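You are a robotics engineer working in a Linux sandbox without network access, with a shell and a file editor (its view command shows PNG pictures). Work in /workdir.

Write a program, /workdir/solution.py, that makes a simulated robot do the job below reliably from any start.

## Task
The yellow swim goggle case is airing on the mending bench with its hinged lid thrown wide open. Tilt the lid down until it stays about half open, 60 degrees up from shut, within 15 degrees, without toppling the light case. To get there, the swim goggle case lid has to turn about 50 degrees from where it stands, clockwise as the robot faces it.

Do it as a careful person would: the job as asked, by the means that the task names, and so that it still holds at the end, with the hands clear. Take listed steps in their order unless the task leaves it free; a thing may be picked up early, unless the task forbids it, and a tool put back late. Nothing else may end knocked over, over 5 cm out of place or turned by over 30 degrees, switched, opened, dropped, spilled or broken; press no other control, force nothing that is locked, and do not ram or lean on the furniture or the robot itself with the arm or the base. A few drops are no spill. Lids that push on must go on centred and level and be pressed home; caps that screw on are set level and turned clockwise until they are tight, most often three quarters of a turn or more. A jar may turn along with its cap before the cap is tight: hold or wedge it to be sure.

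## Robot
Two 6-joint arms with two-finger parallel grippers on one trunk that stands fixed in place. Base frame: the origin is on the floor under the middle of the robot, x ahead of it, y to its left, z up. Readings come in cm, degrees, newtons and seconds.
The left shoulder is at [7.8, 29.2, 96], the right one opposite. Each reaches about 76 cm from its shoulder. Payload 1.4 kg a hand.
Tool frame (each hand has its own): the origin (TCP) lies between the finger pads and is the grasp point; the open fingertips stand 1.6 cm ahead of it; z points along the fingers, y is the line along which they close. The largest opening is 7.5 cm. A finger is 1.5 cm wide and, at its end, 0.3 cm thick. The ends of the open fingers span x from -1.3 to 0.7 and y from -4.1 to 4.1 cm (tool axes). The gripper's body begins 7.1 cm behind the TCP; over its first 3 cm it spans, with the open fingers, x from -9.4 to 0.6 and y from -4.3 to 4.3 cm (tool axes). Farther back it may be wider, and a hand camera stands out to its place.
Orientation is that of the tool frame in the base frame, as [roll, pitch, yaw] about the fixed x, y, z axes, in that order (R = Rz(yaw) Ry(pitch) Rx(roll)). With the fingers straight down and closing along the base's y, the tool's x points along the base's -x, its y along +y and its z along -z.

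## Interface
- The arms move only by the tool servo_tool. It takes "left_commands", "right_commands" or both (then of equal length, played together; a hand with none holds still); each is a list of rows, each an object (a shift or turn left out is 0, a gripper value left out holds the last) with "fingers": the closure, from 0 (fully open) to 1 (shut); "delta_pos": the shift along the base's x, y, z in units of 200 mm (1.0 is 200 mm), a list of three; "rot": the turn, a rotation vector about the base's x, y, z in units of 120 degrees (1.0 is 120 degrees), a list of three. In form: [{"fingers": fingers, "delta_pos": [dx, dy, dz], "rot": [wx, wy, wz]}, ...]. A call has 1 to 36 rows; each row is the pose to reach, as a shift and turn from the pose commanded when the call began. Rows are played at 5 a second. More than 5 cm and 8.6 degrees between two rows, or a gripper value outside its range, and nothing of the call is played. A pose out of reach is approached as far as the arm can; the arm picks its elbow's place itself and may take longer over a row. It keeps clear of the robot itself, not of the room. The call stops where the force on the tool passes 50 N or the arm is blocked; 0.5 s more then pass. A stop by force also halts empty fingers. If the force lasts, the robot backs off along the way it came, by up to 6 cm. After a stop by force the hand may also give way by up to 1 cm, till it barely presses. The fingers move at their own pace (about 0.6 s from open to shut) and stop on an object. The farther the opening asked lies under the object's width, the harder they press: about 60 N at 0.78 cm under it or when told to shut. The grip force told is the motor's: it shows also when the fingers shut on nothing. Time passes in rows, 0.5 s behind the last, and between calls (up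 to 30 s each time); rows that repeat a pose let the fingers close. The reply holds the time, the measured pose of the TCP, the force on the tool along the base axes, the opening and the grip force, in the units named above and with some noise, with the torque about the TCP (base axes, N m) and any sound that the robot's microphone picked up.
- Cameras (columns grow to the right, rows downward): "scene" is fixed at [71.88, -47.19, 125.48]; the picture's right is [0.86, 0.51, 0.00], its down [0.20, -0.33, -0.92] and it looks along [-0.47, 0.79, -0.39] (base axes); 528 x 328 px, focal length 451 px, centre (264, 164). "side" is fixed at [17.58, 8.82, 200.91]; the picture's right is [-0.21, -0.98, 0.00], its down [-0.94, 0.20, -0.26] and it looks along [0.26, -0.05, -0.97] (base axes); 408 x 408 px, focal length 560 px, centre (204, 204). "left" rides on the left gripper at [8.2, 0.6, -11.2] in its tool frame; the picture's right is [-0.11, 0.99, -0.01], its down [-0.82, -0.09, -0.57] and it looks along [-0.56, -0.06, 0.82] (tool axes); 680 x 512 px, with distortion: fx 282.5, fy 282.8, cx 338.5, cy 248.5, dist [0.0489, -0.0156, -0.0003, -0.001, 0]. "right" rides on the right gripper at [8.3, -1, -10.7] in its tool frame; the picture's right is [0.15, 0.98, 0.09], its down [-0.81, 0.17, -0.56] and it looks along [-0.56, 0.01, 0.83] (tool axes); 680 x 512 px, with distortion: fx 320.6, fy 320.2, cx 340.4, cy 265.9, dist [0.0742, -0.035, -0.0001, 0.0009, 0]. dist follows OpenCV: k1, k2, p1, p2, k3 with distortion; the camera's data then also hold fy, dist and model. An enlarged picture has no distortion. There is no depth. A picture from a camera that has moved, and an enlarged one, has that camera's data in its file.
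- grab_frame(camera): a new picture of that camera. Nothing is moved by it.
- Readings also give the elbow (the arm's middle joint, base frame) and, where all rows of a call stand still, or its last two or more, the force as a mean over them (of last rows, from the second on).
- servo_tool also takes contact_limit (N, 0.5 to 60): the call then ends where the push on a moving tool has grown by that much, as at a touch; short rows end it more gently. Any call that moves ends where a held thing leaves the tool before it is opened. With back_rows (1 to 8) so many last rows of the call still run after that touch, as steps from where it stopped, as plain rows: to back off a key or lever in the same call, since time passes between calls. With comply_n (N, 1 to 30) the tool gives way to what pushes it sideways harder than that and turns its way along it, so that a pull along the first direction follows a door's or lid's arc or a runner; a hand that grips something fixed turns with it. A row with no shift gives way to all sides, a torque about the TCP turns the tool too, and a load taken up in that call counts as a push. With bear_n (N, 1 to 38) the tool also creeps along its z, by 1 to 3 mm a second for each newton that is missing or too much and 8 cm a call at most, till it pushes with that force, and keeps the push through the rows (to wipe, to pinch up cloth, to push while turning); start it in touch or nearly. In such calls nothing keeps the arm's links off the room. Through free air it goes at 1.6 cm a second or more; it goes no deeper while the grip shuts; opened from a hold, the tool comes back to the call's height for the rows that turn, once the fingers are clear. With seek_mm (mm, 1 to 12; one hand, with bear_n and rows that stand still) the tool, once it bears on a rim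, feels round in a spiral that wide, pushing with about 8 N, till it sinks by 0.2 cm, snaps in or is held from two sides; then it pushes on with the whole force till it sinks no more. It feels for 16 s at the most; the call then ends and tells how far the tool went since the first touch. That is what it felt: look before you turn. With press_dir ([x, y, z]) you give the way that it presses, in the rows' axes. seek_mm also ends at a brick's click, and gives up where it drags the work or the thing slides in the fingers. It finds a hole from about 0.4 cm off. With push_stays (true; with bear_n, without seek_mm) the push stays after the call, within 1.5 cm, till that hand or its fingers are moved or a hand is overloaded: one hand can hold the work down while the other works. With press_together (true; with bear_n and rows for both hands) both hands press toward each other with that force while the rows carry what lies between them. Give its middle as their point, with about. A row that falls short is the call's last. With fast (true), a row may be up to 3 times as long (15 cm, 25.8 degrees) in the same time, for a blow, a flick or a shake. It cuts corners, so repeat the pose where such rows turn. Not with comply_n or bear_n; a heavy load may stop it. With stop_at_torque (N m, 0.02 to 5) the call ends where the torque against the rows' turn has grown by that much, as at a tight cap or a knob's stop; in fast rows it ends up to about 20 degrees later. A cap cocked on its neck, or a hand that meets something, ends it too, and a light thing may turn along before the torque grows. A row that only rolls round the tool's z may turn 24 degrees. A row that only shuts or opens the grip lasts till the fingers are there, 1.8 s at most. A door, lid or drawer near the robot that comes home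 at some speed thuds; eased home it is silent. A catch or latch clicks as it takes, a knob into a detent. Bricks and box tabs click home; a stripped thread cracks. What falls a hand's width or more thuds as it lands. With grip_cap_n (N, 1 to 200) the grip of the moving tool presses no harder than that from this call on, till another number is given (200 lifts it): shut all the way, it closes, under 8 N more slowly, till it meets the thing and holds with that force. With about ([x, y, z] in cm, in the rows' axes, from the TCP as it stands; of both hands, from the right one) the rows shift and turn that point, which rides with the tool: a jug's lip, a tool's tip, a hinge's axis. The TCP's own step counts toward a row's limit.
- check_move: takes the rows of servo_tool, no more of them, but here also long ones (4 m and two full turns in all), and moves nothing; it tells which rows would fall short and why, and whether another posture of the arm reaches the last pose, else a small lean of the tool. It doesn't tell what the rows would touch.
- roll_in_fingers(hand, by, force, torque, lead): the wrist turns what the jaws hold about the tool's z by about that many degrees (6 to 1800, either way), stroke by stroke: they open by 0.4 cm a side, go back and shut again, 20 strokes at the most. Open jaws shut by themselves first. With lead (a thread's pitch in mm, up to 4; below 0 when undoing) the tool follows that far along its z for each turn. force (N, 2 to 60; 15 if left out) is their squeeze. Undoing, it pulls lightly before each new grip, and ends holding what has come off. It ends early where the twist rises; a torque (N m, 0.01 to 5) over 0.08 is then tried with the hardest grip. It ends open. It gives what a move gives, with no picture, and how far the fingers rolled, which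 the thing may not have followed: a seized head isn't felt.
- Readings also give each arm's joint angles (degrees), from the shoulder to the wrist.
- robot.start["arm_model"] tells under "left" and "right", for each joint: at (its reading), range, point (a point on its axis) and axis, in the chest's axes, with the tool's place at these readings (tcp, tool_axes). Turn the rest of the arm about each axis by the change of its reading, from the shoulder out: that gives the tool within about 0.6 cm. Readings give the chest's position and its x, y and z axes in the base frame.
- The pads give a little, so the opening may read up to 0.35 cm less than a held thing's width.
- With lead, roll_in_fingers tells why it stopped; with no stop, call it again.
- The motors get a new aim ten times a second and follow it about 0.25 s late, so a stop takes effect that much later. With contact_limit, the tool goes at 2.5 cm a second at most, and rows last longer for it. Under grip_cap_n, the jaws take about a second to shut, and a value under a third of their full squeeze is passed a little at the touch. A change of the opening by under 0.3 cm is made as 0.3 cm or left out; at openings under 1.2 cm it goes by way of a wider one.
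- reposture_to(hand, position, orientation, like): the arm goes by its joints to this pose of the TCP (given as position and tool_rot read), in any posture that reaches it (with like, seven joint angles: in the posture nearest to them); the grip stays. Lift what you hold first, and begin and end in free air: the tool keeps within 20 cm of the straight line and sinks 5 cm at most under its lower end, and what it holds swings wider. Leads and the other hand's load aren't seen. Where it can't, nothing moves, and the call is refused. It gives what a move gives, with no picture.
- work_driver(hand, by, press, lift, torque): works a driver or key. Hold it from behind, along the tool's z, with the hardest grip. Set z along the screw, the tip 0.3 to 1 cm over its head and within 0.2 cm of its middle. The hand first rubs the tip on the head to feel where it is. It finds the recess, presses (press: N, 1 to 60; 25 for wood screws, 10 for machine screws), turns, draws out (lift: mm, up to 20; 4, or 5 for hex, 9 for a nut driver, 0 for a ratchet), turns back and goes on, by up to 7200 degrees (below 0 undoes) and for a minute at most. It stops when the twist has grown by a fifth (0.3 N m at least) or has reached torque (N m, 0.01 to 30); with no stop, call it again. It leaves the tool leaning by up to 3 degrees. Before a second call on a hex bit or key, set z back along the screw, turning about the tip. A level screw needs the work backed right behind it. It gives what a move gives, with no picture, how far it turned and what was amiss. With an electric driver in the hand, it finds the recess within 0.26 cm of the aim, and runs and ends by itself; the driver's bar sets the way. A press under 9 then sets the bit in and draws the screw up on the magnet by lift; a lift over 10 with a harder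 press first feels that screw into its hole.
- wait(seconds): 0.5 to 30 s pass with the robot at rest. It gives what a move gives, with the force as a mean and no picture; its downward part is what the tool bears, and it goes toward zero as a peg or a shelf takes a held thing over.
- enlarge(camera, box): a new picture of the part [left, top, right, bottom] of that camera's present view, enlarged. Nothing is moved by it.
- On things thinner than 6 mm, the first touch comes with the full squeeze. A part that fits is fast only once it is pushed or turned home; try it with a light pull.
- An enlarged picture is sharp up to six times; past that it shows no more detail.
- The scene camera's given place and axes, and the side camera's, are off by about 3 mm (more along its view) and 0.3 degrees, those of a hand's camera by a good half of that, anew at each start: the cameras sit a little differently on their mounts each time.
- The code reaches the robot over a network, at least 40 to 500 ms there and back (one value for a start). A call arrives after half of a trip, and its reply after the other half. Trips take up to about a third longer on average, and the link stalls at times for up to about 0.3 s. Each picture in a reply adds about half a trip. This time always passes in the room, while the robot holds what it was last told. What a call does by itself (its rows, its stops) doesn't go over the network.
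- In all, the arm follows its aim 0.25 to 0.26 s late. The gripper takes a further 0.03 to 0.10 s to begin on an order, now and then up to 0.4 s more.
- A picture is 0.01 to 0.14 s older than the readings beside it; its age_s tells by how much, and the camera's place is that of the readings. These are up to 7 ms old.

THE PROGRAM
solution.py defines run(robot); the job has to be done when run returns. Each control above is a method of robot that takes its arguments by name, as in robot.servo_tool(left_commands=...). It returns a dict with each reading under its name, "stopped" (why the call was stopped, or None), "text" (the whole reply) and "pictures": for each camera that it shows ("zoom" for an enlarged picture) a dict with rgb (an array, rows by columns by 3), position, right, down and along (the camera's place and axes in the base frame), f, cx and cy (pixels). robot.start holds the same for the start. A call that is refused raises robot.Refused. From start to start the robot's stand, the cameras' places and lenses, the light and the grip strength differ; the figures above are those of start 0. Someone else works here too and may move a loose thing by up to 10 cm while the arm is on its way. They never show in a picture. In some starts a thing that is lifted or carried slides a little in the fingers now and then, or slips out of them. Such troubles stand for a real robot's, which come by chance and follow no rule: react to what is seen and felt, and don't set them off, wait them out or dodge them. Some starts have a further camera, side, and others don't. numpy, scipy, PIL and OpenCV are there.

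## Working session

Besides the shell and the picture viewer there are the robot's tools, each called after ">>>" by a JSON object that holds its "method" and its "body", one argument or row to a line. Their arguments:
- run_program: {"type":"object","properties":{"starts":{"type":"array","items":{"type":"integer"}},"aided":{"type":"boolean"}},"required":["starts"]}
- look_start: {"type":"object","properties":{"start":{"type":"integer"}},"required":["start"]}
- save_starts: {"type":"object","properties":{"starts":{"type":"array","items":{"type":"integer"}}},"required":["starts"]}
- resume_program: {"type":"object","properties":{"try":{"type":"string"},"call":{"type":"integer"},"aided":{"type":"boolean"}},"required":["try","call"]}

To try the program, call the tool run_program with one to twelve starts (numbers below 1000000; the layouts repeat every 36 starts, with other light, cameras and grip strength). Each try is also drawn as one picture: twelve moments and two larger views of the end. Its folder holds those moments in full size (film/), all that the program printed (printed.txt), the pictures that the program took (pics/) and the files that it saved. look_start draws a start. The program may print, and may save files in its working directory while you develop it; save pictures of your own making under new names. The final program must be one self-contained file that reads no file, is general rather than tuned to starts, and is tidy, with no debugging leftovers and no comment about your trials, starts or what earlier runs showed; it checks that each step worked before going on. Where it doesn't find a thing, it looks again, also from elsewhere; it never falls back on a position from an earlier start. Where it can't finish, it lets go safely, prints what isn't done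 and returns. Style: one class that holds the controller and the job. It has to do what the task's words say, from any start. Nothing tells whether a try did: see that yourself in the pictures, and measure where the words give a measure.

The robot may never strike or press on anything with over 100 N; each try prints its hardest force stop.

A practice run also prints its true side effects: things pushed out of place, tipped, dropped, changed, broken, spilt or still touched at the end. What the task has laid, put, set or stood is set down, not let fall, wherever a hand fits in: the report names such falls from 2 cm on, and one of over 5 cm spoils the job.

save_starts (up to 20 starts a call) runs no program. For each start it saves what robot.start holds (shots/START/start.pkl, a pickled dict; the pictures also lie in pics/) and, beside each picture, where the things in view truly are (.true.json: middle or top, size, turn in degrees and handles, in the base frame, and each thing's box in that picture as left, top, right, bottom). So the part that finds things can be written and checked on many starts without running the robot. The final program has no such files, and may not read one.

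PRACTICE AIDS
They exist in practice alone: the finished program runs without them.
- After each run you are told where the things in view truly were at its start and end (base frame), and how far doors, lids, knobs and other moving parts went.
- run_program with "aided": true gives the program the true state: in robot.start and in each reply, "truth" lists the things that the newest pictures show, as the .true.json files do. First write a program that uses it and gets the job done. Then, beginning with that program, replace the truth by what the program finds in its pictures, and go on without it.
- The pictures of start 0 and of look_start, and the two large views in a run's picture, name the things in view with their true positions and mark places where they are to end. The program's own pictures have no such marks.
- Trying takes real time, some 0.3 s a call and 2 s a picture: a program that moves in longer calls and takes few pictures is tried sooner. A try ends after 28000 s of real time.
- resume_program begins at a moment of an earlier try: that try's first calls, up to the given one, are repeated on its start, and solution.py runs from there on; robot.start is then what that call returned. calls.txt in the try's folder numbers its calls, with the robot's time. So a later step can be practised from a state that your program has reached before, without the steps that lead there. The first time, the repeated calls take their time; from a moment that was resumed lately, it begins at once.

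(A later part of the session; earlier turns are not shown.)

View /workdir/dev/m.jpg

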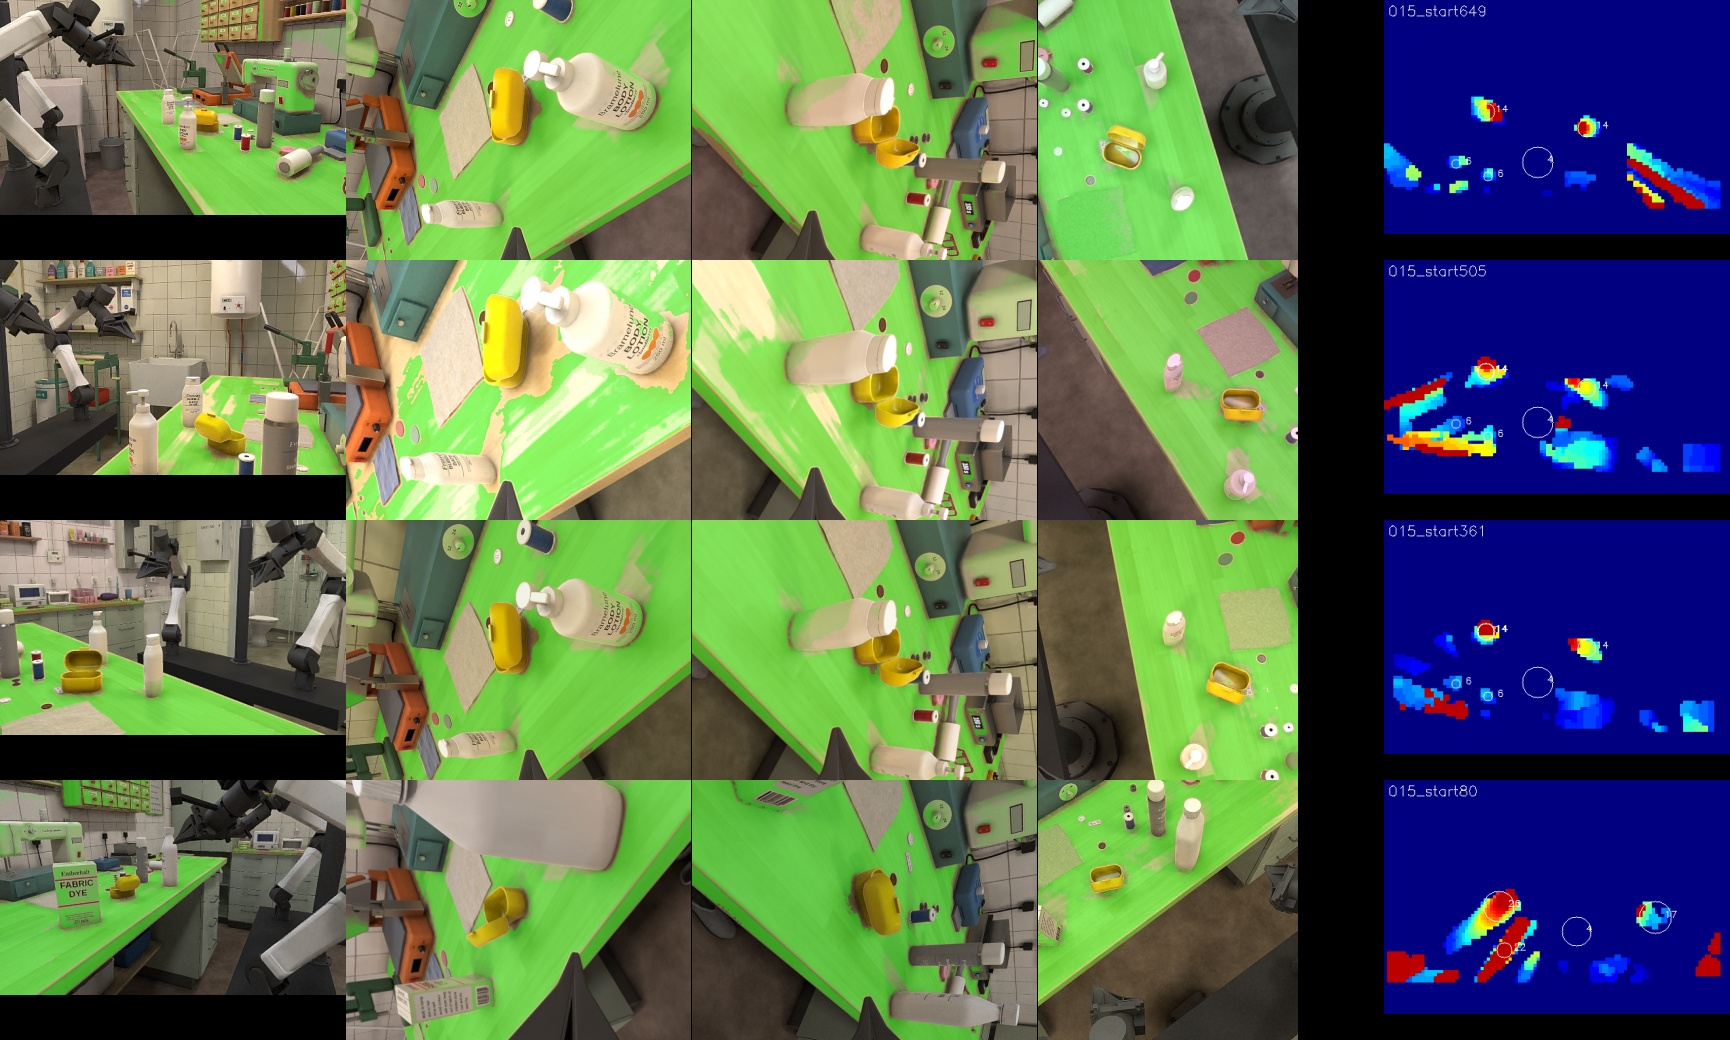

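```bash
cd /workdir && wc -l dev/main.py && sed -n 1,420p dev/main.py
```

```text
881 dev/main.py
"""Tilts the lid of the yellow swim goggle case down to half open.

The case is light, so the shut fingers of one hand rest on its rim while those of the
other push the lid round its hinge. A model of the case is fitted to its yellow outline in
all cameras; that gives the place of the case, the angle of the lid and the true pose
of each hand. Lengths are in cm and angles in degrees.
"""
import itertools
from types import SimpleNamespace

import cv2
import numpy as np
from scipy import ndimage
from scipy.spatial.transform import Rotation
from scipy.stats import siegelslopes

P = SimpleNamespace(dn=0.1, up=0.5, sharp=0.1, hard=-0.12, light=0.25, w0=0.3, lo=-0.07, hi=-0.035)
GOAL, TOLERANCE = 60.0, 15.0
HANDS = ("left", "right")
UP = np.array([0.0, 0.0, 1.0])

# State of the case: middle of its rim, heading of its front, angle of the lid, width,
# and length, height and lid depth as shares of the width.
X, Y, Z, FRONT, LID, WIDTH, LENGTH, HEIGHT, DEPTH = range(9)
USUAL_SHAPE = [5.4, 1.79, 0.75, 0.51]
CORNER, FOOT_ROUND, LID_ROUND = 0.427, 0.2, 0.32
TAB = np.array([0.115, 0.43, 0.08])
SHEEN = 0.08  # glossy edges look pale, so the yellow ends this far inside the outline
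WOOD = np.array([200.0, 168.0, 126.0])  # the bench top in neutral light

# The shut hand as spheres (x, y, z, radius) in the tool frame.
FINGERS = np.array(
    [[-0.3, 0.0, 1.1, 0.5], [-1.0, 0.0, 0.3, 0.6], [0.1, 0.0, 0.3, 0.6], [-2.1, 0.0, -1.2, 0.95],
     [-0.2, 0.0, -1.2, 0.95]]
    + [[x, side * y, z, radius] for side in (-1, 1) for x, y, z, radius in (
        (-3.7, 0.4, -3.2, 1.3), (-0.6, 0.3, -3.0, 1.3), (-6.3, 1.5, -5.4, 1.6),
        (-3.4, 1.5, -5.4, 1.6), (-0.8, 1.2, -5.6, 1.5))])
BODY = np.array(
    [[x, y, -8.3, 1.5] for x in (-0.8, -4.4, -8.0) for y in (-3.5, 3.5)]
    + [[-4.4, 0.0, -9.5, 4.0], [-8.6, 0.0, -10.5, 2.0], [-4.4, 0.0, -13.0, 3.2],
       [-4.4, 0.0, -16.6, 3.5]])
JOINTS = [0, 1, 3, 4, 5, 6]
STICTION = np.array([0.2, 0.7, 0.45, 0.4, 0.3, 0.3])  # how far a joint rests behind its aim
STIFFNESS = np.array([140, 140, 140, 17.5, 17.5, 17.5])  # N cm per degree
HOLD_FORCE = 3.0
# Postures behind the bench's edge in which the hands' cameras face the work.
OUTER_LOOK = [22.0, -35, 95, 65, 90, -100]
INNER_LOOK = [22.0, -25, 80, 78, 80, 100]
WIDE_LOOK = [0.0, -35, 95, 65, 90, -100]


def unit(v):
    return v / np.linalg.norm(v, axis=-1, keepdims=True)


def turn(axes, angles):
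    return Rotation.from_euler(axes, angles, degrees=True).as_matrix()


def shortfall(room, least, wanted):
    """Cost of having less room than wanted; over 100 where it is less than the least."""
    return (np.maximum(wanted - room, 0) / (wanted - least)) ** 3 + 100.0 * (room < least)


class LidTilter:
    """The controller and the job. A step that fails raises RuntimeError."""

    def __init__(self, robot):
        self.robot = robot
        self.state = robot.start
        self.cameras = dict(robot.start["pictures"])
        self.arms = {hand: self.arm_model(hand) for hand in HANDS}
        self.bias = {name: np.zeros(6) for name in self.cameras}
        self.gain = {name: np.ones(3) for name in self.cameras}
        self.lag = {hand: np.zeros(6) for hand in HANDS}
        self.trail = []
        self.shoved = np.zeros(3)
        self.case = None
        self.free = None

    # ---------------------------------------------------------------- kinematics

    def arm_model(self, hand):
        model = self.state["arm_model"][hand]
        chest, origin = np.array(self.state["chest axes"]), np.array(self.state["chest position"])
        place, rot = self.read_pose(hand)
        camera = self.cameras[hand]
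        return SimpleNamespace(
            at=np.array(model["at"])[JOINTS], limits=np.array(model["range"])[JOINTS].T,
            points=np.array(model["point"])[JOINTS] @ chest + origin,
            axes=unit(np.array(model["axis"])[JOINTS] @ chest),
            tcp=np.array(model["tcp"]) @ chest + origin, rot=rot,
            eye=(camera["position"] - place) @ rot,
            eye_axes=np.array([camera[k] for k in ("right", "down", "along")]) @ rot)

    def read_pose(self, hand):
        return np.array(self.state[hand + "_position"]), turn("xyz", self.state[hand + "_tool_rot"])

    def pose(self, hand):
        """The pose of the tool, corrected by what its camera last showed."""
        place, rot = self.read_pose(hand)
        bias = self.bias[hand]
        return place + bias[:3], Rotation.from_rotvec(bias[3:]).as_matrix() @ rot

    def joints(self, hand):
        return np.array(self.state[hand + "_joint angles"])[JOINTS]

    def forward(self, hand, q):
        """Tool places, tool rotations, joint points and joint axes for rows of joint angles."""
        arm, q = self.arms[hand], np.atleast_2d(q)
        rot, shift = np.tile(np.eye(3), (len(q), 1, 1)), np.zeros((len(q), 3))
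        points, axes = [], []
        for point, axis, angle in zip(arm.points, arm.axes, np.radians(q - arm.at).T):
            points.append(rot @ point + shift)
            axes.append(rot @ axis)
            rot = rot @ Rotation.from_rotvec(np.outer(angle, axis)).as_matrix()
            shift = points[-1] - rot @ point
        return rot @ arm.tcp + shift, rot @ arm.rot, np.stack(points, 1), np.stack(axes, 1)

    def inverse(self, hand, places, rots, margin=7.0):
        """Elbow-up joint angles for rows of poses, and which of them are reached."""
        low, high = self.arms[hand].limits + [[margin], [-margin]]
        low[2] += 10 + margin
        q = np.tile([25.0, 30, 85, 0, 90, 0], (len(places), 1))
        for _ in range(25):
            place, rot, points, axes = self.forward(hand, q)
            twist = Rotation.from_matrix(rots @ rot.transpose(0, 2, 1)).as_rotvec()
            error = np.hstack([places - place, 20 * twist])
            jac = np.concatenate([np.cross(axes, place[:, None] - points), 20 * axes], 2)
            step = np.linalg.solve(jac @ jac.transpose(0, 2, 1) + 0.5 * np.eye(6), jac @ error[..., None])
            q = np.clip(q + np.clip(np.degrees(step[..., 0]), -15, 15), low, high)
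        return q, np.linalg.norm(error, axis=1) < 0.1

    def spheres(self, hand, q):
        """Centres and radii of spheres that cover hand, camera, wrist and forearm."""
        eye = self.arms[hand].eye
        stalk = [[share * eye[0], share * eye[1], eye[2] - 0.4, radius]
                 for share, radius in ((0.1, 1.2), (0.4, 1.2), (0.7, 1.2), (1.03, 1.8))]
        local = np.vstack([FINGERS, stalk, BODY])
        place, rot, points, _ = self.forward(hand, q)
        centres = place[:, None] + local[:, :3] @ rot.transpose(0, 2, 1)
        links = [centres[:, -1] + 1.35 * (points[:, 4] - centres[:, -1])]
        links += list(np.linspace(points[:, 3], points[:, 2], 6))
        return np.concatenate([centres, np.stack(links, 1)], 1), np.r_[local[:, 3], [4.0] * len(links)]

    # -------------------------------------------------------------------- motion

    def aims(self, hand, postures, press):
        """Closely spaced joint aims that take a soft arm through postures. Each joint is led
        by its stiction, and at the end by as much as makes the fingers bear down with press."""
        corners = np.vstack([self.joints(hand), postures])
        path = np.vstack([np.linspace(a, b, 2 + int(2 * abs(b - a).max()))
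                          for a, b in zip(corners, corners[1:])])
        lead = np.clip(self.lag[hand], -2 * STICTION, 2 * STICTION)
        aims = list(path[0] + np.linspace(self.lag[hand], lead, 10))
        for before, q in zip(path, path[1:]):
            lead = np.clip(lead + 5 * (q - before), np.minimum(lead, -STICTION), np.maximum(lead, STICTION))
            aims.append(q + lead)
        place, _, points, axes = self.forward(hand, path[-1])
        torques = -press * np.cross(axes[0], place - points[0])[:, 2]
        return np.vstack([aims, np.linspace(aims[-1], aims[-1] + torques / STIFFNESS, 10)])

    def swing(self, routes, pace=3.0, press=0.0):
        """Takes each hand through its postures, by at most pace from row to row."""
        tracks = {}
        for hand, postures in routes.items():
            aims = self.aims(hand, postures, press)
            places, rots = self.forward(hand, aims)[:2]
            shifts = np.linalg.norm(np.diff(places, axis=0), axis=1)
            angles = np.degrees(Rotation.from_matrix(rots[1:] @ rots[:-1].transpose(0, 2, 1)).magnitude())
            times = np.cumsum(np.r_[0, np.maximum(shifts / pace, angles / min(6 * pace, 7.5))])
            ticks = np.r_[np.linspace(0, times[-1], int(times[-1]) + 2), times[-1]]
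            tracks[hand] = np.transpose([np.interp(ticks, times, column) for column in aims.T])
        count = max(len(track) for track in tracks.values())
        for first in range(0, count - 1, 36):
            rows = {hand: track.take(range(first, min(first + 37, count)), 0, mode="clip")
                    for hand, track in tracks.items()}
            self.state = self.robot.servo_tool(
                **{hand + "_commands": self.commands(hand, aims) for hand, aims in rows.items()})
            for hand, aims in rows.items():
                self.lag[hand] = np.zeros(6) if self.state["stopped"] else aims[-1] - self.joints(hand)
            if self.state["stopped"]:
                raise RuntimeError(f"a move was stopped ({self.state['stopped']})")

    def commands(self, hand, aims):
        """Servo rows that lead from the first of the joint aims through the others."""
        places, rots = self.forward(hand, aims)[:2]
        twists = Rotation.from_matrix(rots[1:] @ rots[0].T).as_rotvec(degrees=True)
        return [{"fingers": 1.0, "delta_pos": (shift / 20).tolist(), "rot": (twist / 120).tolist()}
                for shift, twist in zip(places[1:] - places[0], twists)]

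    def postures(self, hand, points, rot):
        """Joint angles that bring the tool to nearby points as the cameras see them."""
        bias = self.bias[hand]
        rots = np.tile(Rotation.from_rotvec(-bias[3:]).as_matrix() @ rot, (len(points), 1, 1))
        postures = self.inverse(hand, points - bias[:3], rots, margin=2.0)[0]
        if np.linalg.norm(self.forward(hand, postures)[0] + bias[:3] - points, axis=1).max() > 1.0:
            raise RuntimeError(f"the {hand} hand does not reach its place")
        return postures

    def settle(self, hand, point, rot):
        """Goes to a pose and takes up what the soft joints leave over."""
        for allowed in (0.35, 0.35, 0.6, 1.0):
            if np.linalg.norm((self.pose(hand)[0] - point) * [1, 1, 0.5]) < allowed:
                return
            self.swing({hand: self.postures(hand, [point], rot)}, pace=0.6)
        raise RuntimeError(f"the {hand} hand did not get to its place")

    def raise_hands(self):
        """Draws both hands back from the bench's edge and lifts them."""
        routes = {}
        for hand in HANDS:
            q = self.joints(hand)
            routes[hand] = np.array([[q[0], -12, 100, 80, 90, q[5]], [q[0] / 2, -35, 100, 65, 90, 0]])
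        self.swing(routes, pace=4.0)

    def withdraw(self):
        """Takes the hands off the case and back the way they came."""
        while self.trail:
            hand, posture, pace = self.trail.pop()
            self.swing({hand: [posture]}, pace)

    # --------------------------------------------------------- shape of the case

    @staticmethod
    def case_frame(case):
        """Origin and axes (front, left, up) at the middle of the rim."""
        return case[:3], turn("z", case[FRONT])

    @staticmethod
    def lid_frame(case, angle):
        """Origin and axes (to the tab, left, out of its top) at the middle of the lid's rim."""
        flat, tilted = turn("z", case[FRONT]), turn("ZY", [case[FRONT], -angle])
        return case[:3] + (tilted[:, 0] - flat[:, 0]) * case[WIDTH] / 2, tilted

    @staticmethod
    def shell(length, depth, rounding):
        """Corner points of a rounded shell of unit width with its rim at z = 0."""
        angles = np.radians(np.add.outer([0, 90, 180, 270], np.linspace(0, 90, 7))).ravel()
        hubs = np.repeat([[1, 1], [-1, 1], [-1, -1], [1, -1]], 7, 0) * (np.array([0.5, length / 2]) - CORNER)
        spokes = np.c_[np.cos(angles), np.sin(angles)]
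        levels = [(0.0, 0.0)] + [(rounding * (1 - np.cos(a)), depth - rounding * (1 - np.sin(a)))
                                 for a in np.radians([0, 30, 60, 90])]
        return np.vstack([np.c_[hubs + (CORNER - inset) * spokes, np.full(len(hubs), z)]
                          for inset, z in levels])

    def case_parts(self, case):
        """Corner points of the three convex parts: body, lid and tab."""
        origin, axes = self.case_frame(case)
        lid_origin, lid_axes = self.lid_frame(case, case[LID])
        body = self.shell(case[LENGTH], case[HEIGHT], FOOT_ROUND) * [1, 1, -1]
        lid = self.shell(case[LENGTH], case[DEPTH], LID_ROUND)
        tab = np.array(list(itertools.product((0, 1), (-0.5, 0.5), (0, 1)))) * TAB + [0.5, 0, 0]
        return [origin + case[WIDTH] * body @ axes.T] + [
            lid_origin + case[WIDTH] * part @ lid_axes.T for part in (lid, tab)]

    def box_distance(self, points, frame, middle, size):
        """How far points are from a box that is given in widths of the case."""
        origin, axes = frame
        over = abs((points - origin) @ axes / self.case[WIDTH] - middle) - np.array(size) / 2
        return self.case[WIDTH] * np.linalg.norm(np.maximum(over, 0), axis=-1)

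    def lid_distance(self, points, angle):
        frame, (length, _, depth) = self.lid_frame(self.case, angle), self.case[LENGTH:]
        return np.minimum(self.box_distance(points, frame, [0, 0, depth / 2], [1, length, depth]),
                          self.box_distance(points, frame, [0.5, 0, 0] + TAB * [0.5, 0, 0.5], TAB))

    def arc_distance(self, points):
        """How far points are from the lid anywhere on its way."""
        return np.min([self.lid_distance(points, angle) for angle in np.linspace(self.case[LID], GOAL, 4)], 0)

    def body_distance(self, points):
        length, height, _ = self.case[LENGTH:]
        return self.box_distance(points, self.case_frame(self.case), [0, 0, -height / 2], [1, length, height])

    def foot(self):
        return self.case[:3] - UP * self.case[HEIGHT] * self.case[WIDTH]

    # ------------------------------------------------------------------- cameras

    def make_view(self, name, picture):
        eye = np.array(picture["position"], float)
        return SimpleNamespace(
            name=name, rgb=picture["rgb"], f=picture["f"], centre=np.array([picture["cx"], picture["cy"]]),
            size=np.array(picture["rgb"].shape[1::-1]), eye=eye,
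            axes=np.array([picture[k] for k in ("right", "down", "along")]),
            pivot=self.read_pose(name)[0] if name in HANDS else eye, bias=self.bias[name].copy())

    @staticmethod
    def view_pose(view):
        rot = Rotation.from_rotvec(view.bias[3:]).as_matrix()
        return view.pivot + view.bias[:3] + rot @ (view.eye - view.pivot), view.axes @ rot.T

    def project(self, view, points):
        """Pixels and depths of points."""
        eye, axes = self.view_pose(view)
        local = (points - eye) @ axes.T
        return local[..., :2] / np.maximum(local[..., 2:], 0.5) * view.f + view.centre, local[..., 2]

    def ray(self, view, pixel):
        return unit(np.r_[(pixel - view.centre) / view.f, 1] @ self.view_pose(view)[1])

    def sample(self, view, image, points):
        """The image's values at points, and which of the points are in view."""
        pixels, depth = self.project(view, points)
        inside = (pixels >= 0).all(-1) & (pixels < view.size).all(-1) & (depth > 1)
        pixels = np.clip(pixels, 0, view.size - 1).astype(int)
        return image[pixels[..., 1], pixels[..., 0]], inside

    def frame(self, name):
        return self.make_view(name, self.robot.grab_frame(camera=name)["pictures"][name])

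    def close_up(self, name, point, radius):
        """An enlarged view round a point, or None if the camera does not see it."""
        view = self.make_view(name, self.cameras[name])
        if name in HANDS:
            place, rot = self.read_pose(name)
            view.eye, view.axes = place + rot @ self.arms[name].eye, self.arms[name].eye_axes @ rot.T
        pixel, depth = self.project(view, point)
        half = radius * view.f / max(depth, 1)
        low, high = np.maximum(pixel - half, 0), np.minimum(pixel + half, view.size)
        if depth < 3 or (high - low).min() < max(0.7 * min(half, view.size.min()), 16):
            return None
        reply = self.robot.enlarge(camera=name, box=[int(v) for v in (*low, *high)])
        return self.make_view(name, reply["pictures"]["zoom"])

    def wood_colour(self, view, foot):
        """The colour of the bench top round the case's foot, or None if too little of it shows."""
        spots = np.mgrid[-9:8, -22:23, 0:1].reshape(3, -1).T
        colours, inside = self.sample(view, view.rgb.astype(float), foot + spots[np.linalg.norm(spots, axis=1) > 7])
        red, green, blue = colours.T
        likely = inside & (green > 80) & (blue > 0.5 * green) & (blue < 0.92 * red)
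        if likely.sum() < 25:
            return None
        return np.median(colours[likely & (red - blue >= np.percentile((red - blue)[likely], 30))], 0)

    def balance(self, view, foot):
        """Takes a camera's colour cast from the wood."""
        colour = self.wood_colour(view, foot)
        if colour is not None:
            self.gain[view.name] = np.clip(WOOD / colour * colour[1] / WOOD[1], 0.8, 1.25)

    def balanced(self, view):
        return cv2.GaussianBlur(view.rgb * self.gain[view.name], (0, 0), 0.8)

    def yellow(self, view):
        """Mask of yellow plastic, cut halfway between its colour and that of the wood."""
        red, green, blue = self.balanced(view).transpose(2, 0, 1)
        low = np.minimum(red, green)
        strength, hue = (low - blue) / (low + 8), (green - blue) / np.maximum(red - blue, 1)
        core = (hue > 0.6) & (hue < 1.2) & (low > 25) & (strength > 0.58)
        if core.sum() < 10 or core.all():
            return core
        cut = (np.median(strength[core]) + np.clip(np.median(strength[~core]), 0.2, 0.4)) / 2
        warmest = min(np.median(hue[core]) - 0.14, 0.6)
        return ndimage.binary_propagation(core, mask=(hue > warmest) & (hue < 1.2) & (low > 25) & (strength > cut))

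    def trace(self, view, point, reach):
        """Stores the outline of the yellow near a point, less where it fades out softly or a
        hand or glare cuts it off."""
        labels, count = ndimage.label(ndimage.binary_fill_holes(self.yellow(view)))
        pixel, depth = self.project(view, point)
        per_cm = view.f / depth
        rows, columns = np.indices(labels.shape)
        near = np.hypot(columns - pixel[0], rows - pixel[1]) < reach * per_cm
        area = np.bincount(labels[near & (labels > 0)], minlength=count + 1) / per_cm ** 2
        mask = (area > 1.0)[labels]
        contours, _ = cv2.findContours(mask.astype(np.uint8), cv2.RETR_EXTERNAL, cv2.CHAIN_APPROX_NONE)
        if not contours:
            return False
        smooth = self.balanced(view)
        dark = (smooth.max(2) < 125) & (smooth[..., 2] > 0.68 * smooth[..., 0]) | (smooth.max(2) < 62)
        patches = ndimage.label(ndimage.binary_opening((smooth[..., 1] > 228) & ~mask, iterations=2))[0]
        glare = (patches > 0) & (np.bincount(patches.ravel()) < 25 * per_cm ** 2)[patches]
        hidden = ndimage.binary_dilation(ndimage.binary_opening(dark & ~mask, iterations=3) | glare,
                                         iterations=6, border_value=1)
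        contrast = cv2.morphologyEx(np.log(smooth + 25), cv2.MORPH_GRADIENT, np.ones((7, 7)))
        hidden |= contrast.max(2) < 0.22
        edge = np.vstack(contours)[:, 0]
        edge = edge[~hidden[edge[:, 1], edge[:, 0]]][::max(1, round(0.12 * per_cm))]
        view.edge = edge + 0.5
        return len(edge) > 60

    # ---------------------------------------------------------- finding the case

    def match(self, view, parts):
        """For each outline point: its distance outside the model's outline, the two model
        points that span the nearest edge, its share along that edge, and the edge's normal."""
        pixels, depth = self.project(view, np.vstack(parts))
        flat, edge = (pixels - view.centre) / view.f, (view.edge - view.centre) / view.f
        found, first = [], 0
        for part in parts:
            hull = cv2.convexHull(pixels[first:first + len(part)].astype(np.float32), returnPoints=False)
            a, b = first + hull[:, 0], first + np.roll(hull[:, 0], -1)
            normal = unit((flat[b] - flat[a])[:, ::-1] * [1, -1] + 1e-12)
            lines = np.c_[normal, -(normal * flat[a]).sum(1)]
            outside = edge @ normal.T + lines[:, 2]
            nearest = outside.argmax(1)
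            found.append((outside.max(1), a[nearest], b[nearest], lines[nearest]))
            first += len(part)
        best = np.argmin([entry[0] for entry in found], 0), np.arange(len(edge))
        outside, a, b, lines = (np.array(column)[best] for column in zip(*found))
        span = flat[b] - flat[a]
        share = np.clip(((edge - flat[a]) * span).sum(1) / ((span ** 2).sum(1) + 1e-18), 0, 1)
        distance = outside * depth[a] / np.linalg.norm(lines, axis=1) + SHEEN
        return distance, a, b, share, unit(lines) @ self.view_pose(view)[1]

    def centre_on(self, view, case):
        """Turns a hand's view so that the model falls on the outline."""
        pixels = self.project(view, np.vstack(self.case_parts(case)))[0].clip(0, view.size)
        seen, meant = (self.ray(view, (p.min(0) + p.max(0)) / 2) for p in (view.edge, pixels))
        view.bias[3:] += np.cross(seen, meant)

    def fit(self, views, guess, spread, loose, recentre=False):
        """Fits the case and the cameras' errors to the outlines. The cameras named in loose
        are not yet known at their present place."""
        views = [SimpleNamespace(**{**vars(view), "bias": view.bias.copy()}) for view in views]
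        spreads = [spread]
        for view in views:
            shift, angle = (0.6, 3.0) if view.name in HANDS else (0.3, 0.25)
```

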